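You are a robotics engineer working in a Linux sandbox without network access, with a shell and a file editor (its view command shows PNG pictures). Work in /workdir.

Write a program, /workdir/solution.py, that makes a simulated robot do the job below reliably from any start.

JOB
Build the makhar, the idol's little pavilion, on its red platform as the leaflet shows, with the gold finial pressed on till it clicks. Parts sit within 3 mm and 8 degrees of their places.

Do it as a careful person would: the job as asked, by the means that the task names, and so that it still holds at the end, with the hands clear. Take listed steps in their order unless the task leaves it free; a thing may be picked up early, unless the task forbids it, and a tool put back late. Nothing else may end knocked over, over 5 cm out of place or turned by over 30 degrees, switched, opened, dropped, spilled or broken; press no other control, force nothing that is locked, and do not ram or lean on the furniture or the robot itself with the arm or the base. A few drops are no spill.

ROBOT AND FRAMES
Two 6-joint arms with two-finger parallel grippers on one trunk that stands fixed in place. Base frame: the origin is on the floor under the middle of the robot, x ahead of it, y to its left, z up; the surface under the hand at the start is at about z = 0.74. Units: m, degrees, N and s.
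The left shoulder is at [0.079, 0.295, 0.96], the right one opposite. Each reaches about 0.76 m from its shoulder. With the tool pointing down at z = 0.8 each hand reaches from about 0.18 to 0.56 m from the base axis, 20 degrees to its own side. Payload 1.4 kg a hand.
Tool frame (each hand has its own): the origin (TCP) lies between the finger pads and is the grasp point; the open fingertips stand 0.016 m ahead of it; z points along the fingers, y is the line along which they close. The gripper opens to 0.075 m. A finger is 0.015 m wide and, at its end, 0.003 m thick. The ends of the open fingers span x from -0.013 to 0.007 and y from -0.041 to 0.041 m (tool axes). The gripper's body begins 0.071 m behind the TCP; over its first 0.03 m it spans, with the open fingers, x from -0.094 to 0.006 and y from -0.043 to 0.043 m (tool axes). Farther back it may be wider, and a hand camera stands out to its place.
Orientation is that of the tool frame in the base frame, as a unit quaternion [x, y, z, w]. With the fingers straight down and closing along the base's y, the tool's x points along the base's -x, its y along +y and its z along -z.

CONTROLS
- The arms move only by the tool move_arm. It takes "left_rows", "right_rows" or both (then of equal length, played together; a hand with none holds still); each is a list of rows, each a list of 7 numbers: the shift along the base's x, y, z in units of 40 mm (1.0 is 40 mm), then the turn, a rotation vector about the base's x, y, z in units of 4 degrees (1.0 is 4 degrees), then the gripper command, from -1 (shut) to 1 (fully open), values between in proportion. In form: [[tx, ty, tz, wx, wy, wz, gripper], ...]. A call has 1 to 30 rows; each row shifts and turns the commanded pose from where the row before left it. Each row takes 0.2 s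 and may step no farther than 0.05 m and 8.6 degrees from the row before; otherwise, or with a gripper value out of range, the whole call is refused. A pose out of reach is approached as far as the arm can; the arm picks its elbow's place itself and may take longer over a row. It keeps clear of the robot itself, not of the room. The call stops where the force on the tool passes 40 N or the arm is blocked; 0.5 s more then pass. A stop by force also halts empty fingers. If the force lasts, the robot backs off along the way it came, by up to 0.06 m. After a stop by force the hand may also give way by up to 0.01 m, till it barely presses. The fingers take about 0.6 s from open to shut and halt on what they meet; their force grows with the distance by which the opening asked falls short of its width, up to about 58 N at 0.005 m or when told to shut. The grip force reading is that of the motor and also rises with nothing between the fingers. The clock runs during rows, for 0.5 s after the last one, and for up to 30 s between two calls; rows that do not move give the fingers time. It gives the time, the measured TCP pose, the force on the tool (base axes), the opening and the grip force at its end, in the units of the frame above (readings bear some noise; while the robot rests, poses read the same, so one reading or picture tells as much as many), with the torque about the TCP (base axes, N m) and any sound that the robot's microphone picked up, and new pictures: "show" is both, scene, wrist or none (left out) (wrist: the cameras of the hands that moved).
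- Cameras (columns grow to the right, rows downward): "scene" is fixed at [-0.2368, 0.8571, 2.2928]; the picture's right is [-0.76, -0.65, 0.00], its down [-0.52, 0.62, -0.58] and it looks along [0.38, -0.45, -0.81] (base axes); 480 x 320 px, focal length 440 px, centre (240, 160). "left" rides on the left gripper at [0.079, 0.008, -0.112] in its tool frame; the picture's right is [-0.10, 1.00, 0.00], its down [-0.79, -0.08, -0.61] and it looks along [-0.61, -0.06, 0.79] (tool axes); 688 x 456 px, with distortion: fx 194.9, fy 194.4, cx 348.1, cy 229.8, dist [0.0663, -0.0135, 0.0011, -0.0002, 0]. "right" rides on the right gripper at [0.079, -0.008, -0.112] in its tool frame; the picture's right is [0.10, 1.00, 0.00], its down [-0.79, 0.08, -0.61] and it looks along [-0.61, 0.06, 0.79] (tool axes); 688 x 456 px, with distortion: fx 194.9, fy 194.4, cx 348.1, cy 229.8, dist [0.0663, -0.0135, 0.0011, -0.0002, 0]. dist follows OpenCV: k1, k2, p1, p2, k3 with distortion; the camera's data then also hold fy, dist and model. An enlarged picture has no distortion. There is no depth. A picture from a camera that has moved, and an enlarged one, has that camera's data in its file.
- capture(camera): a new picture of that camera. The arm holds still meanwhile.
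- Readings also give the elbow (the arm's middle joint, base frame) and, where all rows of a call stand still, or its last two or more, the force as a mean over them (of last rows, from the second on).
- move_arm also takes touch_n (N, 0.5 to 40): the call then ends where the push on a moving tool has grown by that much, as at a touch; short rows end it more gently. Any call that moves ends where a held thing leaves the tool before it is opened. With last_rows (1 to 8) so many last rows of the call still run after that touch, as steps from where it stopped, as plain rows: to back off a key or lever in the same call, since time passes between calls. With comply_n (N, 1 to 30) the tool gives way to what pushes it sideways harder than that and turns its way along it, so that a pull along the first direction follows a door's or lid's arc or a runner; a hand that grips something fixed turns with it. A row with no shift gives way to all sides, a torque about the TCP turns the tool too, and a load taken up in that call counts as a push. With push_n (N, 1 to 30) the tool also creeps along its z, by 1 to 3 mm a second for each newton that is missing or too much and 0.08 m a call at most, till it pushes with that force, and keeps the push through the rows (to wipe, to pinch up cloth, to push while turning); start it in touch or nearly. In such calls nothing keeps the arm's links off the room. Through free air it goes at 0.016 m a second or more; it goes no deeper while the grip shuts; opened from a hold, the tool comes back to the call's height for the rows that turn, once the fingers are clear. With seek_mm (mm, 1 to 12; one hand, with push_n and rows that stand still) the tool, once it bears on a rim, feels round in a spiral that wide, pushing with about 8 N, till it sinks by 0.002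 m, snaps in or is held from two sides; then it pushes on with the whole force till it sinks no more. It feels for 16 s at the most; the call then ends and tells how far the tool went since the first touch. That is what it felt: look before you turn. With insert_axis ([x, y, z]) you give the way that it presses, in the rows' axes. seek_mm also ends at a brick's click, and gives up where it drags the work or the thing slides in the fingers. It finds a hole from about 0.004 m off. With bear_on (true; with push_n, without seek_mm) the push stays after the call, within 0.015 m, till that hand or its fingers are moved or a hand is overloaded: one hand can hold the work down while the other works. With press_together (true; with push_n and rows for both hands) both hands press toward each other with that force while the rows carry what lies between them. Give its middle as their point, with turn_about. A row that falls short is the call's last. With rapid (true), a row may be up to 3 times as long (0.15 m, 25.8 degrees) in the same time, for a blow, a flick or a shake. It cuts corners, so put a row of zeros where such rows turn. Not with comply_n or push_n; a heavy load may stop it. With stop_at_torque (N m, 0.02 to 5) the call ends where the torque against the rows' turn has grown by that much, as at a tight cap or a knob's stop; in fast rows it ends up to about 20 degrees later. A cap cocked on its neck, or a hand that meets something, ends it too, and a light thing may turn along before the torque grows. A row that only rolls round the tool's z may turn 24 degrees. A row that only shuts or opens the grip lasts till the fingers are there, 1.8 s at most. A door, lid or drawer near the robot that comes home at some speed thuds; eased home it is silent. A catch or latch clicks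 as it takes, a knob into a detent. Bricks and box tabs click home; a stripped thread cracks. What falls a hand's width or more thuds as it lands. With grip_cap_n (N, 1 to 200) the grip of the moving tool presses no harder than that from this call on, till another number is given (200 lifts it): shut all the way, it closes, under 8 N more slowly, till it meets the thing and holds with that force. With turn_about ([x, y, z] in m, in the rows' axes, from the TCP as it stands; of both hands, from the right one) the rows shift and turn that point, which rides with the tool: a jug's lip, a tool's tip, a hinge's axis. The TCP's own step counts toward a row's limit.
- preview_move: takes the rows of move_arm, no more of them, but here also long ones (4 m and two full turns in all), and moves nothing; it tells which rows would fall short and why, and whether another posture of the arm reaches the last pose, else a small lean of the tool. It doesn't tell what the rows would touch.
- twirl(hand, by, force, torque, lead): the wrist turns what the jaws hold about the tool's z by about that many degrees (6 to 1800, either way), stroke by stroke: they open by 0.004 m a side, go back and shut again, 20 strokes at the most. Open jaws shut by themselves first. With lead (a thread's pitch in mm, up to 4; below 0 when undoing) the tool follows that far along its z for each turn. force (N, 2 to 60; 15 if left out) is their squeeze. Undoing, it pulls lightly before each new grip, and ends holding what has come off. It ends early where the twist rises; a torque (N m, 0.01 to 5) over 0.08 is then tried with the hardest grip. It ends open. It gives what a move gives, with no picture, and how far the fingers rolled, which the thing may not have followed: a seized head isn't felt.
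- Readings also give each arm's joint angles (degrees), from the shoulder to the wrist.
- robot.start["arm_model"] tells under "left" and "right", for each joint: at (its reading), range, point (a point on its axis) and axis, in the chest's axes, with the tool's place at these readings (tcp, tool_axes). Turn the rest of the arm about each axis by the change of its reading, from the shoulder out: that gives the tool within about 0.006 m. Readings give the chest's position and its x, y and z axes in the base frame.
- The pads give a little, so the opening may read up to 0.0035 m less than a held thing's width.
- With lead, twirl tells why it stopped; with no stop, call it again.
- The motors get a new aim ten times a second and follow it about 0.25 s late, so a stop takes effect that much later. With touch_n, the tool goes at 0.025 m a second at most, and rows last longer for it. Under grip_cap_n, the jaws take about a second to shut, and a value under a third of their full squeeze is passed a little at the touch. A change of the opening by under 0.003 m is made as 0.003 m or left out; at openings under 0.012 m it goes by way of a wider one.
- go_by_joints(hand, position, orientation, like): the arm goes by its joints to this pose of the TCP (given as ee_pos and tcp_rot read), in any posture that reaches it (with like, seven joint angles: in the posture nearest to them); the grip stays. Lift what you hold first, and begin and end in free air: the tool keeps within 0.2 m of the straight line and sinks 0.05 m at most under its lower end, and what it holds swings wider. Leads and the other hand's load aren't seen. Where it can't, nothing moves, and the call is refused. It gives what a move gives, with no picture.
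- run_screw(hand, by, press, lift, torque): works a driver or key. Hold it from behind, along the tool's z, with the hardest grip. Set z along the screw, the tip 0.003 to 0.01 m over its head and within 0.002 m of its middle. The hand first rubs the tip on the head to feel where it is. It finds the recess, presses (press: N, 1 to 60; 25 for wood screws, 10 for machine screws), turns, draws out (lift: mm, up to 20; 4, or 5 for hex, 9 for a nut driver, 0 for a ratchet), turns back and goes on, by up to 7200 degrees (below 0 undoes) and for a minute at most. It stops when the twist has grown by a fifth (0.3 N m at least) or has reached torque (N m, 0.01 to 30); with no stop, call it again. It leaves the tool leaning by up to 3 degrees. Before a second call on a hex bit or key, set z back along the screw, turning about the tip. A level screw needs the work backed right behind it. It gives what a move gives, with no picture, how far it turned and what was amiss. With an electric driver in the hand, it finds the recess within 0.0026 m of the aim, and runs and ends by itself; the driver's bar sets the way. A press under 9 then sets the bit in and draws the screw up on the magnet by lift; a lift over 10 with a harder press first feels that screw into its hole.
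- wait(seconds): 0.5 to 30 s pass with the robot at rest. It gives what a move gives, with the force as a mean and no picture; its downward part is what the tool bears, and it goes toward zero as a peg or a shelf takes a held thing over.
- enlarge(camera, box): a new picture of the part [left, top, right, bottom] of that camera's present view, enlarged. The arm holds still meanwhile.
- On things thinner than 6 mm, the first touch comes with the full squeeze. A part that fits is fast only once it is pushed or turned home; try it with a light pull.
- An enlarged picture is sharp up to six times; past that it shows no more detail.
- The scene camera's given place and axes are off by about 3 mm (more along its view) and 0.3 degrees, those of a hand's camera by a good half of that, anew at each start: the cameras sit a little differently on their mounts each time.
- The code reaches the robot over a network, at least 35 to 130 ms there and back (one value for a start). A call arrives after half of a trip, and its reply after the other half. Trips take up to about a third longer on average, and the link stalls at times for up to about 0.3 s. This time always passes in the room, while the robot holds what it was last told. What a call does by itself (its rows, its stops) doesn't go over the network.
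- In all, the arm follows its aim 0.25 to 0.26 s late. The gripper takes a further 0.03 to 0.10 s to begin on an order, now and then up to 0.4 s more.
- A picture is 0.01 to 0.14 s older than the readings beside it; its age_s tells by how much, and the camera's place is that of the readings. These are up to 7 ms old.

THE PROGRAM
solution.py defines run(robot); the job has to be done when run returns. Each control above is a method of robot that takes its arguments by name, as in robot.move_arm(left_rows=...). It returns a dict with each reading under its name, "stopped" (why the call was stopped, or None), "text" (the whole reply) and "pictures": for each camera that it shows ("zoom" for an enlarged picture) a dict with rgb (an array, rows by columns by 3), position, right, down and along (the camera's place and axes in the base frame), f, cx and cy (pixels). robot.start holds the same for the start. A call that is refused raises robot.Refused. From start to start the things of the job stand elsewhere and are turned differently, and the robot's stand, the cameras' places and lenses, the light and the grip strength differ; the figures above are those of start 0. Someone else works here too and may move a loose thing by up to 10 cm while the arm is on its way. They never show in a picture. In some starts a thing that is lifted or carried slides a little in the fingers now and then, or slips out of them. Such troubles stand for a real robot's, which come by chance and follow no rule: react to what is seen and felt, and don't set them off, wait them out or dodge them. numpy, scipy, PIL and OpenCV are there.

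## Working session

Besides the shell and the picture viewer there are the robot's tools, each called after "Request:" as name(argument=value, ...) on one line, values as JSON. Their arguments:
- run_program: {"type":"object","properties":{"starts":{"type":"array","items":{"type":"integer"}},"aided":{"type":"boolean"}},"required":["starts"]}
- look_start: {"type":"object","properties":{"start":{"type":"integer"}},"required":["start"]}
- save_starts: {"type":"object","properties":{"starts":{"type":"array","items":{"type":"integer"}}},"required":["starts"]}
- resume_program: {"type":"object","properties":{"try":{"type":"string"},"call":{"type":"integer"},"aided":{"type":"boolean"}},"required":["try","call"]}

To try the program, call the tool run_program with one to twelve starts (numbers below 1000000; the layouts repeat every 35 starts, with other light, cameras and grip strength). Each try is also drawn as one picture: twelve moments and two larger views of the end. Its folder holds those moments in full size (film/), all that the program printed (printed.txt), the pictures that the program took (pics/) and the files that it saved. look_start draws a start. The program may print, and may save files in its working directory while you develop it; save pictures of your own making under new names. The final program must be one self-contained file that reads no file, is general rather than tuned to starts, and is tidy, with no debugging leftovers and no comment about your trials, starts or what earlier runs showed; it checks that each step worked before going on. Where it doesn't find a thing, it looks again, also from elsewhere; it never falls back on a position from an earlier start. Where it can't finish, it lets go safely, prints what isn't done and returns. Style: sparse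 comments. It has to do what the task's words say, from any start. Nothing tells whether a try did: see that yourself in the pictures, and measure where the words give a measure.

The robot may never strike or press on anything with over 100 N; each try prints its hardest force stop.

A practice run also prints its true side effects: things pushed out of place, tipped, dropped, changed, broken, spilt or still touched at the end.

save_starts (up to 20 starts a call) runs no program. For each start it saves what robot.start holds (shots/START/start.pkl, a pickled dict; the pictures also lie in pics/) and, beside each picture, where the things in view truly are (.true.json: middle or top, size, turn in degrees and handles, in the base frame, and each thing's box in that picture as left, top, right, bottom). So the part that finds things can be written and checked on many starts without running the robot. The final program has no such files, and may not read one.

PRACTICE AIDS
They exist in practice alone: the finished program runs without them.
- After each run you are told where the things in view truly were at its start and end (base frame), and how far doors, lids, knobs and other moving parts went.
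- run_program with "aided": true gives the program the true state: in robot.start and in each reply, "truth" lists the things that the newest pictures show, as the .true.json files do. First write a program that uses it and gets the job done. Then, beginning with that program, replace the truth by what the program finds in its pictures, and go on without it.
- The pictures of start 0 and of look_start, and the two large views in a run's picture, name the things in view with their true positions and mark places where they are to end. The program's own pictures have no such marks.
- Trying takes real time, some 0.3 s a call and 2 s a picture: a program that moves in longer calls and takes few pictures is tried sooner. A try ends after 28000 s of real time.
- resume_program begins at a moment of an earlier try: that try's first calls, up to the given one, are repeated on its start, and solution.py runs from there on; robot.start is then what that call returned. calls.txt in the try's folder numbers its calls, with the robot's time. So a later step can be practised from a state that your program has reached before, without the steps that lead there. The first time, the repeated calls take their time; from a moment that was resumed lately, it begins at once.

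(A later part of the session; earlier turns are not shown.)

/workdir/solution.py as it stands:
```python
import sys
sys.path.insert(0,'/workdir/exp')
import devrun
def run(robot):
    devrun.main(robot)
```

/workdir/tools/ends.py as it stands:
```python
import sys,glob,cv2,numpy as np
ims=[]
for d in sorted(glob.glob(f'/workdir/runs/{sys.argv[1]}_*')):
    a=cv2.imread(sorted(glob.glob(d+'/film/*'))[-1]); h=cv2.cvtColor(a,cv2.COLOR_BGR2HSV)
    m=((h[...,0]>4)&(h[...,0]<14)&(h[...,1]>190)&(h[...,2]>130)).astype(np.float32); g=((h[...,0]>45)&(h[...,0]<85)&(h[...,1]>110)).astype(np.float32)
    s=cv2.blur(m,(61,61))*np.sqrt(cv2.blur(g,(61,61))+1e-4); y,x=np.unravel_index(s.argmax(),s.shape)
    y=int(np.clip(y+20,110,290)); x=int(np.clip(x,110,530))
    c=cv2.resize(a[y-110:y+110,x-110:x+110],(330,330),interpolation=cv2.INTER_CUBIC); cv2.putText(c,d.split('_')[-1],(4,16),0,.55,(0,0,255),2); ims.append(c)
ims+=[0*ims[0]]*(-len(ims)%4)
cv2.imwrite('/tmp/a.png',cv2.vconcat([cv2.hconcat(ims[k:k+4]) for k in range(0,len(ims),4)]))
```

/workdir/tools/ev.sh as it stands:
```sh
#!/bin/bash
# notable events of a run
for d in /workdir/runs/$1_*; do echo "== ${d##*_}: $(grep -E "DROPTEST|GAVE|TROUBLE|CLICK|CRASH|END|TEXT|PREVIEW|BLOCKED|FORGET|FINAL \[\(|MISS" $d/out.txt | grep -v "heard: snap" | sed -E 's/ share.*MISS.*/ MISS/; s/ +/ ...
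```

Request:
run_program(starts=[141,143,144,145,148,150,152,153,155,158,163,169])

```text
start 141: the program ran to its end; ended at 1156 s after 1149 calls; force stops 0; side effects: none; picture: runs/038_start141/film.png
truly, at the start (base frame, m): red platform middle [0.545, -0.043, 0.759], turned -90.0 degrees; yellow seat middle [0.309, 0.131, 0.761], turned 59.0 degrees; green back panel middle [0.483, -0.435, 0.812], turned 0.0 degrees; green railing middle [0.438, -0.225, 0.779], turned -90.0 degrees; green railing middle [0.438, -0.325, 0.779], turned -90.0 degrees; cream pillar middle [0.61, -0.445, 0.859], turned -90.0 degrees; cream pillar middle [0.61, -0.365, 0.859], turned -90.0 degrees; cream pillar middle [0.61, -0.285, 0.859], turned -90.0 degrees; cream pillar middle [0.61, -0.205, 0.859], turned -90.0 degrees; red beam middle [0.334, -0.275, 0.766], turned -90.0 degrees; orange arch middle [0.493, -0.28, 0.783], turned -90.0 degrees; red beam middle [0.388, -0.275, 0.766], turned -90.0 degrees; orange arch middle [0.549, -0.28, 0.783], turned -90.0 degrees; red roof middle [0.543, 0.215, 0.794], turned -90.0 degrees; yellow corner dome middle [0.46, 0.452, 0.756], turned -25.0 degrees; yellow corner dome middle [0.297, 0.422, 0.756], turned -64.0 degrees
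truly, at the end (base frame, m): red platform middle [0.511, -0.063, 0.759], turned -89.0 degrees; yellow seat middle [0.516, -0.062, 0.777], turned 1.0 degrees; green back panel middle [0.566, -0.062, 0.816], turned 91.0 degrees; green railing middle [0.511, 0.016, 0.783], turned -179.0 degrees; green railing middle [0.512, -0.141, 0.783], turned 1.0 degrees; cream pillar middle [0.566, 0.016, 0.857], turned -60.0 degrees; cream pillar middle [0.457, -0.141, 0.857], turned -29.0 degrees; cream pillar middle [0.567, -0.14, 0.857], turned -74.0 degrees; cream pillar middle [0.455, 0.015, 0.857], turned -75.0 degrees; red beam middle [0.511, 0.015, 0.924], turned 1.0 degrees; orange arch middle [0.567, -0.062, 0.915], turned -89.0 degrees; red beam middle [0.513, -0.141, 0.924], turned -179.0 degrees; orange arch middle [0.457, -0.063, 0.915], turned -89.0 degrees; red roof middle [0.511, -0.063, 0.984], turned -90.0 degrees; yellow corner dome middle [0.566, 0.016, 0.964], turned -35.0 degrees; yellow corner dome middle [0.455, 0.014, 0.964], turned 4.0 degrees
Finished: every part is in its place and the finial clicked.

start 143: the program ran to its end; ended at 980 s after 1063 calls; force stops 0; side effects: none; picture: runs/038_start143/film.png
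truly, at the start (base frame, m): red platform middle [0.507, 0.05, 0.759], turned -94.0 degrees; yellow seat middle [0.32, 0.241, 0.761], turned 140.0 degrees; green back panel middle [0.483, -0.335, 0.812], turned 0.0 degrees; green railing middle [0.438, -0.125, 0.779], turned -90.0 degrees; green railing middle [0.438, -0.225, 0.779], turned -90.0 degrees; cream pillar middle [0.61, -0.345, 0.859], turned -90.0 degrees; cream pillar middle [0.61, -0.265, 0.859], turned -90.0 degrees; cream pillar middle [0.61, -0.185, 0.859], turned -90.0 degrees; cream pillar middle [0.61, -0.105, 0.859], turned -90.0 degrees; red beam middle [0.334, -0.175, 0.766], turned -90.0 degrees; orange arch middle [0.493, -0.18, 0.783], turned -90.0 degrees; red beam middle [0.388, -0.175, 0.766], turned -90.0 degrees; orange arch middle [0.549, -0.18, 0.783], turned -90.0 degrees; red roof middle [0.543, 0.315, 0.794], turned -90.0 degrees; yellow corner dome middle [0.423, 0.523, 0.756], turned -150.0 degrees; yellow corner dome middle [0.37, 0.449, 0.768], turned 33.0 degrees
truly, at the end (base frame, m): red platform middle [0.507, 0.05, 0.759], turned -94.0 degrees; yellow seat middle [0.511, 0.049, 0.777], turned -94.0 degrees; green back panel middle [0.562, 0.046, 0.816], turned 86.0 degrees; green railing middle [0.512, 0.127, 0.783], turned -4.0 degrees; green railing middle [0.502, -0.028, 0.783], turned 176.0 degrees; cream pillar middle [0.556, -0.032, 0.857], turned -64.0 degrees; cream pillar middle [0.457, 0.131, 0.857], turned -49.0 degrees; cream pillar middle [0.567, 0.124, 0.857], turned -79.0 degrees; cream pillar middle [0.446, -0.024, 0.857], turned -94.0 degrees; red beam middle [0.512, 0.127, 0.924], turned -4.0 degrees; orange arch middle [0.561, 0.046, 0.915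], turned -94.0 degrees; red beam middle [0.501, -0.028, 0.924], turned -4.0 degrees; orange arch middle [0.452, 0.053, 0.915], turned -94.0 degrees; red roof middle [0.507, 0.051, 0.984], turned -94.0 degrees; yellow corner dome middle [0.446, -0.024, 0.964], turned 143.0 degrees; yellow corner dome middle [0.556, -0.032, 0.964], turned 66.0 degrees
Finished: every part is in its place and the finial clicked.

start 144: the program ran to its end; ended at 1103 s after 1071 calls; force stops 0; side effects: none; picture: runs/038_start144/film.png
truly, at the start (base frame, m): red platform middle [0.414, -0.079, 0.759], turned -87.0 degrees; yellow seat middle [0.353, 0.09, 0.761], turned -90.0 degrees; green back panel middle [0.483, -0.485, 0.812], turned 0.0 degrees; green railing middle [0.438, -0.275, 0.779], turned -90.0 degrees; green railing middle [0.438, -0.375, 0.779], turned -90.0 degrees; cream pillar middle [0.61, -0.495, 0.859], turned -90.0 degrees; cream pillar middle [0.61, -0.415, 0.859], turned -90.0 degrees; cream pillar middle [0.61, -0.335, 0.859], turned -90.0 degrees; cream pillar middle [0.61, -0.255, 0.859], turned -90.0 degrees; red beam middle [0.334, -0.325, 0.766], turned -90.0 degrees; orange arch middle [0.493, -0.33, 0.783], turned -90.0 degrees; red beam middle [0.388, -0.325, 0.766], turned -90.0 degrees; orange arch middle [0.549, -0.33, 0.783], turned -90.0 degrees; red roof middle [0.543, 0.165, 0.794], turned -90.0 degrees; yellow corner dome middle [0.342, 0.38, 0.756], turned -60.0 degrees; yellow corner dome middle [0.323, 0.302, 0.768], turned 159.0 degrees
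truly, at the end (base frame, m): red platform middle [0.471, -0.101, 0.759], turned -84.0 degrees; yellow seat middle [0.476, -0.101, 0.777], turned -84.0 degrees; green back panel middle [0.525, -0.096, 0.816], turned 96.0 degrees; green railing middle [0.48, -0.179, 0.783], turned -173.0 degrees; green railing middle [0.463, -0.024, 0.783], turned 6.0 degrees; cream pillar middle [0.425, -0.185, 0.857], turned -119.0 degrees; cream pillar middle [0.517, -0.018, 0.857], turned -54.0 degrees; cream pillar middle [0.534, -0.173, 0.857], turned -54.0 degrees; cream pillar middle [0.408, -0.03, 0.857], turned -8.0 degrees; red beam middle [0.479, -0.179, 0.924], turned -174.0 degrees; orange arch middle [0.525, -0.095, 0.915], turned -84.0 degrees; red beam middle [0.462, -0.024, 0.924], turned -174.0 degrees; orange arch middle [0.416, -0.108, 0.915], turned 96.0 degrees; red roof middle [0.471, -0.101, 0.984], turned -84.0 degrees; yellow corner dome middle [0.408, -0.03, 0.964], turned -14.0 degrees; yellow corner dome middle [0.534, -0.173, 0.964], turned 117.0 degrees
Finished: every part is in its place and the finial clicked.

start 145: the program ran to its end; ended at 1059 s after 1041 calls; force stops 0; side effects: none; picture: runs/038_start145/film.png
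truly, at the start (base frame, m): red platform middle [0.438, -0.104, 0.759], turned -8.0 degrees; yellow seat middle [0.278, 0.086, 0.761], turned -15.0 degrees; green back panel middle [0.433, -0.485, 0.812], turned 0.0 degrees; green railing middle [0.388, -0.275, 0.779], turned -90.0 degrees; green railing middle [0.388, -0.375, 0.779], turned -90.0 degrees; cream pillar middle [0.56, -0.495, 0.859], turned -90.0 degrees; cream pillar middle [0.56, -0.415, 0.859], turned -90.0 degrees; cream pillar middle [0.56, -0.335, 0.859], turned -90.0 degrees; cream pillar middle [0.56, -0.255, 0.859], turned -90.0 degrees; red beam middle [0.284, -0.325, 0.766], turned -90.0 degrees; orange arch middle [0.443, -0.33, 0.783], turned -90.0 degrees; red beam middle [0.338, -0.325, 0.766], turned -90.0 degrees; orange arch middle [0.499, -0.33, 0.783], turned -90.0 degrees; red roof middle [0.493, 0.165, 0.794], turned -90.0 degrees; yellow corner dome middle [0.312, 0.366, 0.756], turned -176.0 degrees; yellow corner dome middle [0.444, 0.383, 0.75], turned 6.0 degrees
truly, at the end (base frame, m): red platform middle [0.438, -0.104, 0.759], turned -8.0 degrees; yellow seat middle [0.439, -0.1, 0.777], turned -98.0 degrees; green back panel middle [0.446, -0.05, 0.816], turned -8.0 degrees; green railing middle [0.361, -0.093, 0.783], turned -98.0 degrees; green railing middle [0.515, -0.116, 0.783], turned 82.0 degrees; cream pillar middle [0.523, -0.061, 0.857], turned -8.0 degrees; cream pillar middle [0.507, -0.17, 0.857], turned -22.0 degrees; cream pillar middle [0.353, -0.147, 0.857], turned 111.0 degrees; cream pillar middle [0.369, -0.039, 0.857], turned 6.0 degrees; red beam middle [0.36, -0.093, 0.924], turned -98.0 degrees; orange arch middle [0.446, -0.05, 0.915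], turned -9.0 degrees; red beam middle [0.515, -0.116, 0.924], turned -98.0 degrees; orange arch middle [0.43, -0.159, 0.915], turned 172.0 degrees; red roof middle [0.438, -0.104, 0.984], turned 172.0 degrees; yellow corner dome middle [0.352, -0.147, 0.964], turned -174.0 degrees; yellow corner dome middle [0.369, -0.038, 0.964], turned -143.0 degrees
Finished: every part is in its place and the finial clicked.

start 148: the program ran to its end; ended at 1075 s after 1057 calls; force stops 0; side effects: none; picture: runs/038_start148/film.png
truly, at the start (base frame, m): red platform middle [0.551, 0.115, 0.759], turned -86.0 degrees; yellow seat middle [0.328, 0.291, 0.761], turned -136.0 degrees; green back panel middle [0.483, -0.285, 0.812], turned 0.0 degrees; green railing middle [0.438, -0.075, 0.779], turned -90.0 degrees; green railing middle [0.438, -0.175, 0.779], turned -90.0 degrees; cream pillar middle [0.61, -0.295, 0.859], turned -90.0 degrees; cream pillar middle [0.61, -0.215, 0.859], turned -90.0 degrees; cream pillar middle [0.61, -0.135, 0.859], turned -90.0 degrees; cream pillar middle [0.61, -0.055, 0.859], turned -90.0 degrees; red beam middle [0.334, -0.125, 0.766], turned -90.0 degrees; orange arch middle [0.493, -0.13, 0.783], turned -90.0 degrees; red beam middle [0.388, -0.125, 0.766], turned -90.0 degrees; orange arch middle [0.549, -0.13, 0.783], turned -90.0 degrees; red roof middle [0.544, 0.425, 0.794], turned -93.0 degrees; yellow corner dome middle [0.402, 0.592, 0.75], turned 20.0 degrees; yellow corner dome middle [0.522, 0.572, 0.756], turned -5.0 degrees
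truly, at the end (base frame, m): red platform middle [0.515, 0.116, 0.759], turned -85.0 degrees; yellow seat middle [0.52, 0.116, 0.777], turned 5.0 degrees; green back panel middle [0.57, 0.12, 0.816], turned 95.0 degrees; green railing middle [0.509, 0.194, 0.783], turned 5.0 degrees; green railing middle [0.521, 0.039, 0.783], turned 5.0 degrees; cream pillar middle [0.576, 0.043, 0.857], turned -56.0 degrees; cream pillar middle [0.466, 0.034, 0.857], turned -72.0 degrees; cream pillar middle [0.454, 0.19, 0.857], turned -55.0 degrees; cream pillar middle [0.563, 0.198, 0.857], turned -70.0 degrees; red beam middle [0.508, 0.193, 0.924], turned 5.0 degrees; orange arch middle [0.46, 0.111, 0.915], turned -85.0 degrees; red beam middle [0.521, 0.038, 0.924], turned 5.0 degrees; orange arch middle [0.57, 0.12, 0.915], turned -85.0 degrees; red roof middle [0.515, 0.117, 0.984], turned -85.0 degrees; yellow corner dome middle [0.454, 0.189, 0.964], turned -175.0 degrees; yellow corner dome middle [0.563, 0.198, 0.964], turned -58.0 degrees
Finished: every part is in its place and the finial clicked.

start 150: the program ran to its end; ended at 1046 s after 1119 calls; force stops 0; side effects: none; picture: runs/038_start150/film.png
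truly, at the start (base frame, m): red platform middle [0.477, -0.044, 0.759], turned -91.0 degrees; yellow seat middle [0.3, 0.133, 0.758], turned 0.0 degrees; green back panel middle [0.483, -0.435, 0.812], turned 0.0 degrees; green railing middle [0.438, -0.225, 0.779], turned -90.0 degrees; green railing middle [0.438, -0.325, 0.779], turned -90.0 degrees; cream pillar middle [0.61, -0.445, 0.859], turned -90.0 degrees; cream pillar middle [0.61, -0.365, 0.859], turned -90.0 degrees; cream pillar middle [0.61, -0.285, 0.859], turned -90.0 degrees; cream pillar middle [0.61, -0.205, 0.859], turned -90.0 degrees; red beam middle [0.334, -0.275, 0.766], turned -90.0 degrees; orange arch middle [0.493, -0.28, 0.783], turned -90.0 degrees; red beam middle [0.388, -0.275, 0.766], turned -90.0 degrees; orange arch middle [0.549, -0.28, 0.783], turned -90.0 degrees; red roof middle [0.543, 0.215, 0.794], turned -90.0 degrees; yellow corner dome middle [0.535, 0.422, 0.756], turned 157.0 degrees; yellow corner dome middle [0.475, 0.457, 0.756], turned -35.0 degrees
truly, at the end (base frame, m): red platform middle [0.466, -0.062, 0.759], turned -91.0 degrees; yellow seat middle [0.472, -0.062, 0.777], turned 179.0 degrees; green back panel middle [0.521, -0.063, 0.816], turned 89.0 degrees; green railing middle [0.468, 0.016, 0.783], turned 179.0 degrees; green railing middle [0.465, -0.14, 0.783], turned -1.0 degrees; cream pillar middle [0.523, 0.015, 0.857], turned -68.0 degrees; cream pillar middle [0.41, -0.139, 0.857], turned -16.0 degrees; cream pillar middle [0.52, -0.141, 0.857], turned -76.0 degrees; cream pillar middle [0.413, 0.017, 0.857], turned -44.0 degrees; red beam middle [0.467, 0.016, 0.924], turned 179.0 degrees; orange arch middle [0.521, -0.063,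 0.915], turned -91.0 degrees; red beam middle [0.465, -0.141, 0.924], turned 179.0 degrees; orange arch middle [0.412, -0.062, 0.915], turned -91.0 degrees; red roof middle [0.467, -0.061, 0.984], turned -91.0 degrees; yellow corner dome middle [0.41, -0.139, 0.964], turned 66.0 degrees; yellow corner dome middle [0.413, 0.017, 0.964], turned -66.0 degrees
Finished: every part is in its place and the finial clicked.

start 152: the program ran to its end; ended at 981 s after 1053 calls; force stops 0; side effects: none; picture: runs/038_start152/film.png
truly, at the start (base frame, m): red platform middle [0.47, 0.007, 0.759], turned -81.0 degrees; yellow seat middle [0.403, 0.19, 0.761], turned -90.0 degrees; green back panel middle [0.533, -0.385, 0.812], turned 0.0 degrees; green railing middle [0.488, -0.175, 0.779], turned -90.0 degrees; green railing middle [0.488, -0.275, 0.779], turned -90.0 degrees; cream pillar middle [0.66, -0.395, 0.859], turned -90.0 degrees; cream pillar middle [0.66, -0.315, 0.859], turned -90.0 degrees; cream pillar middle [0.66, -0.235, 0.859], turned -90.0 degrees; cream pillar middle [0.66, -0.155, 0.859], turned -90.0 degrees; red beam middle [0.384, -0.225, 0.766], turned -90.0 degrees; orange arch middle [0.462, -0.34, 0.763], turned -1.0 degrees; red beam middle [0.438, -0.225, 0.766], turned -90.0 degrees; orange arch middle [0.599, -0.23, 0.783], turned -90.0 degrees; red roof middle [0.593, 0.265, 0.794], turned -90.0 degrees; yellow corner dome middle [0.327, 0.376, 0.75], turned -64.0 degrees; yellow corner dome middle [0.462, 0.469, 0.756], turned 17.0 degrees
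truly, at the end (base frame, m): red platform middle [0.47, 0.007, 0.759], turned -81.0 degrees; yellow seat middle [0.475, 0.008, 0.777], turned -171.0 degrees; green back panel middle [0.524, 0.015, 0.816], turned 99.0 degrees; green railing middle [0.458, 0.084, 0.783], turned -171.0 degrees; green railing middle [0.483, -0.07, 0.783], turned 9.0 degrees; cream pillar middle [0.403, 0.075, 0.857], turned -24.0 degrees; cream pillar middle [0.537, -0.061, 0.857], turned -66.0 degrees; cream pillar middle [0.429, -0.079, 0.857], turned -20.0 degrees; cream pillar middle [0.512, 0.093, 0.857], turned -88.0 degrees; red beam middle [0.458, 0.084, 0.924], turned 9.0 degrees; orange arch middle [0.524, 0.016, 0.915], turned 99.0 degrees; red beam middle [0.483, -0.07, 0.924], turned -170.0 degrees; orange arch middle [0.416, -0.002, 0.915], turned -81.0 degrees; red roof middle [0.47, 0.007, 0.984], turned -81.0 degrees; yellow corner dome middle [0.429, -0.079, 0.964], turned -5.0 degrees; yellow corner dome middle [0.512, 0.093, 0.964], turned -56.0 degrees
Finished: every part is in its place and the finial clicked.

start 153: the program ran to its end; ended at 1051 s after 1092 calls; force stops 0; side effects: none; picture: runs/038_start153/film.png
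truly, at the start (base frame, m): red platform middle [0.527, 0.056, 0.759], turned -88.0 degrees; yellow seat middle [0.353, 0.24, 0.761], turned -90.0 degrees; green back panel middle [0.483, -0.335, 0.812], turned 0.0 degrees; green railing middle [0.438, -0.125, 0.779], turned -90.0 degrees; green railing middle [0.438, -0.225, 0.779], turned -90.0 degrees; cream pillar middle [0.61, -0.345, 0.859], turned -90.0 degrees; cream pillar middle [0.61, -0.265, 0.859], turned -90.0 degrees; cream pillar middle [0.61, -0.185, 0.859], turned -90.0 degrees; cream pillar middle [0.61, -0.105, 0.859], turned -90.0 degrees; red beam middle [0.334, -0.175, 0.766], turned -90.0 degrees; orange arch middle [0.493, -0.18, 0.783], turned -90.0 degrees; red beam middle [0.388, -0.175, 0.766], turned -90.0 degrees; orange arch middle [0.549, -0.18, 0.783], turned -90.0 degrees; red roof middle [0.543, 0.315, 0.794], turned -90.0 degrees; yellow corner dome middle [0.354, 0.487, 0.768], turned 0.0 degrees; yellow corner dome middle [0.51, 0.558, 0.756], turned -109.0 degrees
truly, at the end (base frame, m): red platform middle [0.527, 0.056, 0.759], turned -88.0 degrees; yellow seat middle [0.532, 0.056, 0.777], turned -178.0 degrees; green back panel middle [0.581, 0.058, 0.816], turned 92.0 degrees; green railing middle [0.523, 0.134, 0.783], turned 2.0 degrees; green railing middle [0.529, -0.022, 0.783], turned -178.0 degrees; cream pillar middle [0.469, 0.133, 0.857], turned -43.0 degrees; cream pillar middle [0.474, -0.024, 0.857], turned -58.0 degrees; cream pillar middle [0.585, -0.02, 0.857], turned -72.0 degrees; cream pillar middle [0.579, 0.136, 0.857], turned -43.0 degrees; red beam middle [0.524, 0.134, 0.924], turned 2.0 degrees; orange arch middle [0.582, 0.058, 0.915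], turned -88.0 degrees; red beam middle [0.529, -0.022, 0.924], turned -178.0 degrees; orange arch middle [0.472, 0.055, 0.915], turned -88.0 degrees; red roof middle [0.527, 0.057, 0.984], turned -88.0 degrees; yellow corner dome middle [0.469, 0.133, 0.964], turned -111.0 degrees; yellow corner dome middle [0.579, 0.136, 0.964], turned -178.0 degrees
Finished: every part is in its place and the finial clicked.

start 155: the program ran to its end; ended at 1132 s after 1161 calls; force stops 0; side effects: none; picture: runs/038_start155/film.png
truly, at the start (base frame, m): red platform middle [0.464, -0.003, 0.759], turned 13.0 degrees; yellow seat middle [0.3, 0.199, 0.759], turned -67.0 degrees; green back panel middle [0.483, -0.385, 0.812], turned 0.0 degrees; green railing middle [0.438, -0.175, 0.779], turned -90.0 degrees; green railing middle [0.438, -0.275, 0.779], turned -90.0 degrees; cream pillar middle [0.61, -0.395, 0.859], turned -90.0 degrees; cream pillar middle [0.61, -0.315, 0.859], turned -90.0 degrees; cream pillar middle [0.61, -0.235, 0.859], turned -90.0 degrees; cream pillar middle [0.61, -0.155, 0.859], turned -90.0 degrees; red beam middle [0.334, -0.225, 0.766], turned -90.0 degrees; orange arch middle [0.493, -0.23, 0.783], turned -90.0 degrees; red beam middle [0.388, -0.225, 0.766], turned -90.0 degrees; orange arch middle [0.549, -0.23, 0.783], turned -90.0 degrees; red roof middle [0.543, 0.265, 0.794], turned -90.0 degrees; yellow corner dome middle [0.366, 0.487, 0.756], turned -91.0 degrees; yellow corner dome middle [0.321, 0.457, 0.756], turned 85.0 degrees
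truly, at the end (base frame, m): red platform middle [0.464, -0.003, 0.759], turned 13.0 degrees; yellow seat middle [0.463, 0.002, 0.777], turned -167.0 degrees; green back panel middle [0.452, 0.051, 0.816], turned 13.0 degrees; green railing middle [0.54, 0.015, 0.783], turned -77.0 degrees; green railing middle [0.389, -0.02, 0.783], turned -77.0 degrees; cream pillar middle [0.376, 0.034, 0.857], turned 13.0 degrees; cream pillar middle [0.553, -0.039, 0.857], turned -62.0 degrees; cream pillar middle [0.4, -0.074, 0.857], turned -17.0 degrees; cream pillar middle [0.528, 0.068, 0.857], turned -106.0 degrees; red beam middle [0.54, 0.015, 0.924], turned -77.0 degrees; orange arch middle [0.452, 0.051, 0.915], turned -167.0 degrees; red beam middle [0.388, -0.021, 0.924], turned -77.0 degrees; orange arch middle [0.476, -0.056, 0.915], turned -167.0 degrees; red roof middle [0.464, -0.003, 0.984], turned 13.0 degrees; yellow corner dome middle [0.4, -0.074, 0.964], turned 6.0 degrees; yellow corner dome middle [0.376, 0.033, 0.964], turned -54.0 degrees
Finished: every part is in its place and the finial clicked.

start 158: the program ran to its end; ended at 1053 s after 1005 calls; force stops 0; side effects: none; picture: runs/038_start158/film.png
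truly, at the start (base frame, m): red platform middle [0.446, -0.106, 0.759], turned -91.0 degrees; yellow seat middle [0.303, 0.09, 0.761], turned -90.0 degrees; green back panel middle [0.433, -0.485, 0.812], turned 0.0 degrees; green railing middle [0.388, -0.275, 0.779], turned -90.0 degrees; green railing middle [0.388, -0.375, 0.779], turned -90.0 degrees; cream pillar middle [0.56, -0.495, 0.859], turned -90.0 degrees; cream pillar middle [0.56, -0.415, 0.859], turned -90.0 degrees; cream pillar middle [0.56, -0.335, 0.859], turned -90.0 degrees; cream pillar middle [0.56, -0.255, 0.859], turned -90.0 degrees; red beam middle [0.284, -0.325, 0.766], turned -90.0 degrees; orange arch middle [0.443, -0.33, 0.783], turned -90.0 degrees; red beam middle [0.338, -0.325, 0.766], turned -90.0 degrees; orange arch middle [0.499, -0.33, 0.783], turned -90.0 degrees; red roof middle [0.493, 0.165, 0.794], turned -90.0 degrees; yellow corner dome middle [0.273, 0.374, 0.756], turned 147.0 degrees; yellow corner dome middle [0.351, 0.331, 0.768], turned -75.0 degrees
truly, at the end (base frame, m): red platform middle [0.446, -0.106, 0.759], turned -91.0 degrees; yellow seat middle [0.451, -0.106, 0.777], turned -91.0 degrees; green back panel middle [0.501, -0.107, 0.816], turned 89.0 degrees; green railing middle [0.445, -0.184, 0.783], turned 179.0 degrees; green railing middle [0.447, -0.028, 0.783], turned -1.0 degrees; cream pillar middle [0.5, -0.185, 0.857], turned -31.0 degrees; cream pillar middle [0.502, -0.029, 0.857], turned -61.0 degrees; cream pillar middle [0.392, -0.028, 0.857], turned -91.0 degrees; cream pillar middle [0.39, -0.183, 0.857], turned -45.0 degrees; red beam middle [0.445, -0.184, 0.924], turned 179.0 degrees; orange arch middle [0.391, -0.106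, 0.915], turned -91.0 degrees; red beam middle [0.446, -0.028, 0.924], turned -1.0 degrees; orange arch middle [0.501, -0.107, 0.915], turned -91.0 degrees; red roof middle [0.445, -0.106, 0.984], turned -91.0 degrees; yellow corner dome middle [0.392, -0.027, 0.964], turned -146.0 degrees; yellow corner dome middle [0.5, -0.184, 0.964], turned -126.0 degrees
Finished: every part is in its place and the finial clicked.

start 163: the program ran to its end; ended at 1083 s after 1062 calls; force stops 0; side effects: none; picture: runs/038_start163/film.png
truly, at the start (base frame, m): red platform middle [0.514, 0.002, 0.759], turned -85.0 degrees; yellow seat middle [0.291, 0.199, 0.757], turned 29.0 degrees; green back panel middle [0.483, -0.385, 0.812], turned 0.0 degrees; green railing middle [0.438, -0.175, 0.779], turned -90.0 degrees; green railing middle [0.438, -0.275, 0.779], turned -90.0 degrees; cream pillar middle [0.61, -0.395, 0.859], turned -90.0 degrees; cream pillar middle [0.61, -0.315, 0.859], turned -90.0 degrees; cream pillar middle [0.61, -0.235, 0.859], turned -90.0 degrees; cream pillar middle [0.61, -0.155, 0.859], turned -90.0 degrees; red beam middle [0.334, -0.225, 0.766], turned -90.0 degrees; orange arch middle [0.493, -0.23, 0.783], turned -90.0 degrees; red beam middle [0.388, -0.225, 0.766], turned -90.0 degrees; orange arch middle [0.549, -0.23, 0.783], turned -90.0 degrees; red roof middle [0.543, 0.265, 0.794], turned -90.0 degrees; yellow corner dome middle [0.287, 0.409, 0.756], turned 100.0 degrees; yellow corner dome middle [0.406, 0.361, 0.768], turned -154.0 degrees
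truly, at the end (base frame, m): red platform middle [0.514, 0.002, 0.759], turned -85.0 degrees; yellow seat middle [0.519, 0.002, 0.777], turned -85.0 degrees; green back panel middle [0.569, 0.007, 0.816], turned 95.0 degrees; green railing middle [0.508, 0.08, 0.783], turned 5.0 degrees; green railing middle [0.521, -0.075, 0.783], turned 5.0 degrees; cream pillar middle [0.453, 0.075, 0.857], turned -27.0 degrees; cream pillar middle [0.576, -0.071, 0.857], turned -70.0 degrees; cream pillar middle [0.466, -0.08, 0.857], turned -25.0 degrees; cream pillar middle [0.562, 0.085, 0.857], turned -84.0 degrees; red beam middle [0.508, 0.08, 0.924], turned 5.0 degrees; orange arch middle [0.569, 0.007, 0.915], turned -85.0 degrees; red beam middle [0.521, -0.076, 0.924], turned -175.0 degrees; orange arch middle [0.459, -0.003, 0.915], turned -85.0 degrees; red roof middle [0.514, 0.002, 0.984], turned -85.0 degrees; yellow corner dome middle [0.576, -0.071, 0.964], turned -44.0 degrees; yellow corner dome middle [0.466, -0.08, 0.964], turned 94.0 degrees
Finished: every part is in its place and the finial clicked.

start 169: the program ran to its end; ended at 1022 s after 1047 calls; force stops 0; side effects: none; picture: runs/038_start169/film.png
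truly, at the start (base frame, m): red platform middle [0.452, -0.092, 0.759], turned -84.0 degrees; yellow seat middle [0.303, 0.09, 0.761], turned -90.0 degrees; green back panel middle [0.433, -0.485, 0.812], turned 0.0 degrees; green railing middle [0.388, -0.275, 0.779], turned -90.0 degrees; green railing middle [0.388, -0.375, 0.779], turned -90.0 degrees; cream pillar middle [0.56, -0.495, 0.859], turned -90.0 degrees; cream pillar middle [0.56, -0.415, 0.859], turned -90.0 degrees; cream pillar middle [0.56, -0.335, 0.859], turned -90.0 degrees; cream pillar middle [0.56, -0.255, 0.859], turned -90.0 degrees; red beam middle [0.284, -0.325, 0.766], turned -90.0 degrees; orange arch middle [0.443, -0.33, 0.783], turned -90.0 degrees; red beam middle [0.338, -0.325, 0.766], turned -90.0 degrees; orange arch middle [0.499, -0.33, 0.783], turned -90.0 degrees; red roof middle [0.493, 0.165, 0.794], turned -90.0 degrees; yellow corner dome middle [0.271, 0.337, 0.768], turned -138.0 degrees; yellow corner dome middle [0.454, 0.344, 0.768], turned -65.0 degrees
truly, at the end (base frame, m): red platform middle [0.452, -0.092, 0.759], turned -84.0 degrees; yellow seat middle [0.457, -0.091, 0.777], turned 6.0 degrees; green back panel middle [0.507, -0.086, 0.816], turned 96.0 degrees; green railing middle [0.461, -0.169, 0.783], turned -174.0 degrees; green railing middle [0.444, -0.014, 0.783], turned 6.0 degrees; cream pillar middle [0.515, -0.163, 0.857], turned -39.0 degrees; cream pillar middle [0.498, -0.008, 0.857], turned -58.0 degrees; cream pillar middle [0.389, -0.019, 0.857], turned -9.0 degrees; cream pillar middle [0.406, -0.175, 0.857], turned -54.0 degrees; red beam middle [0.461, -0.17, 0.924], turned -174.0 degrees; orange arch middle [0.398,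 -0.097, 0.915], turned -84.0 degrees; red beam middle [0.444, -0.014, 0.924], turned 6.0 degrees; orange arch middle [0.507, -0.086, 0.915], turned -84.0 degrees; red roof middle [0.451, -0.092, 0.984], turned -84.0 degrees; yellow corner dome middle [0.515, -0.163, 0.964], turned 177.0 degrees; yellow corner dome middle [0.405, -0.175, 0.964], turned -72.0 degrees
Finished: every part is in its place and the finial clicked.
```

```bash
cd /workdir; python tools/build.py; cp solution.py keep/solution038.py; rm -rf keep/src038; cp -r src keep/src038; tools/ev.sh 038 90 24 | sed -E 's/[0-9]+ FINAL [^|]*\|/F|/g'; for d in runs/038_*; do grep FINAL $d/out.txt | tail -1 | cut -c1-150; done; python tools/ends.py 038
```

```text
2535 lines
== start141: 1119 CLICK True|F|1149 END placed 20 cpu 61|
== start143: 415 BLOCKED 14.0 of 16.8|434 BLOCKED 13.9 of 16.8|1029 CLICK True|F|1063 END placed 20 cpu 41|
== start144: 126 r platform MISS|128 l platform MISS|129 TROUBLE the platform isn't where it was|132 l platform MISS|338 BLOCKED 14.5 of 16.8|1039 CLICK True|1054 l back panel MISS|F|1071 END placed 20 cpu 49|
== start145: 454 r pillar MISS|928 l green dome MISS|1005 CLICK True|F|F|1041 END placed 20 cpu 44|
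== start148: 659 r arch MISS|1016 CLICK True|F|F|1057 END placed 20 cpu 59|
== start150: 347 BLOCKED 14.6 of 16.8|679 l roof MISS|682 TROUBLE the roof isn't where it was|685 r roof MISS|948 l green dome MISS|1000 TROUBLE the fingers don't get round the finial|1084 CLICK True|F|1119 END placed 20 cpu 65|
== start152: 8 l arch MISS|38 r arch MISS|1014 CLICK True|F|F|1053 END placed 20 cpu 75|
== start153: 978 l green dome MISS|1058 CLICK True|F|F|1092 END placed 20 cpu 47|
== start155: 216 BLOCKED 9.0 of 12.0|237 BLOCKED 10.2 of 12.0|672 r platform MISS|776 TEXT stopped in row 8 (left hand): the held thing left the tool; the commanded pose is|776 TROUBLE stopped in row 8 (left hand): the held thing left the tool; the commanded pose|827 l corner dome MISS|830 TROUBLE the corner dome isn't where it was|833 l corner dome MISS|1124 CLICK True|1139 l railing MISS|F|F|1161 END placed 20 cpu 50|
== start158: 432 r pillar MISS|743 r platform MISS|774 l corner dome MISS|777 TROUBLE the corner dome isn't where it was|780 l corner dome MISS|973 CLICK True|F|1005 END placed 20 cpu 48|
== start163: 1025 CLICK True|F|1062 END placed 20 cpu 47|
== start169: 468 r pillar MISS|1015 CLICK True|1024 r back panel MISS|F|F|1047 END placed 20 cpu 50|
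1145 FINAL []
1059 FINAL []
1067 FINAL []
1037 FINAL []
1053 FINAL []
1115 FINAL []
1049 FINAL []
1088 FINAL []
1157 FINAL []
1003 FINAL []
1058 FINAL []
1043 FINAL []
```

View /tmp/a.png

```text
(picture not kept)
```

```bash
cd /workdir; python tools/build.py && python tools/lint.py; cmp solution.py keep/solution038.py && echo same; head -30 solution.py; grep -n "#" solution.py | cut -c1-170; grep -nE "print\(|open\(|note\(|import " solution.py | cut -c1-140
```

```text
2535 lines
unused globals []
unused methods []
unread attributes []
defined twice []
long [] suspicious []
same
"""Builds the makhar on its platform, in the leaflet's order, and presses the finial on till it clicks.

The hand cameras find the parts by fitting their outlines. One filter keeps track of the parts and of the arms' errors.
Each part is lined up under both cameras, let down by feel, and looked at again before the next one is fetched.
"""
from contextlib import suppress
from copy import deepcopy
from functools import cached_property, lru_cache

import cv2
import numpy as np
from scipy.linalg import block_diag
from scipy.spatial import ConvexHull, cKDTree
from scipy.spatial.transform import Rotation

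# ---- Poses and the arm's kinematics ----

rad, deg = np.radians, np.degrees
X, Y, UP = np.eye(3)
norm = np.linalg.norm
HANDS = ("left", "right")


def unit(v):
    v = np.asarray(v, float)
    return v / np.maximum(np.linalg.norm(v, axis=-1, keepdims=True), 1e-12)


def rotation(w):
    return Rotation.from_rotvec(w).as_matrix()
16:# ---- Poses and the arm's kinematics ----
121:# ---- The parts' shapes ----
163:        self.ridges = np.zeros((0, 14))  # point, tangent, two face normals, bevel, paint
164:        self.marks = np.zeros((0, 11))  # point, face normal, outward, paint inside, paint outside
165:        self.flanks = np.zeros((0, 5))  # radius, height, normal, paint
413:# ---- Fitting shapes to pictures ----
601:        # a rim mirrors its surroundings, so the paint may show only a little farther in
620:            # the whole silhouette, and each stretch of it, may lie a little off the model
664:# ---- What is known ----
728:    # wander, joint zeros, sag, play, the arm's mount, the tool's mount
971:# ---- Clearance, grasps and routes ----
1069:# closing line, width, contact points, how far the tips reach past them, extra cost
1289:# ---- Moving ----
1491:# ---- Looking ----
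1493:# tool position, heading and lean of the left hand; the right hand's are mirrored
1633:            self.world.loosen(body, loose(0.1, [3, 0, 0]), body.T)  # it rocks in its slot
1820:# ---- Planning ----
1822:# the leaflet's steps: part, its places on the platform, height, heading, how deep it goes on
1833:        self.proud = 0.004 * (name == "finial")  # so far it may stand above its place until it is pressed
2048:# ---- The job ----
2076:        self.spots = []  # where the platform stood when its reach was checked
6:from contextlib import suppress
7:from copy import deepcopy
8:from functools import cached_property, lru_cache
10:import cv2
11:import numpy as np
12:from scipy.linalg import block_diag
13:from scipy.spatial import ConvexHull, cKDTree
14:from scipy.spatial.transform import Rotation
2527:            print("Finished: every part is in its place and the finial clicked.")
2529:            print(f"Not finished: {trouble}. Not in place: {[goal.name for goal in self.goals if not goal.part]}")
```

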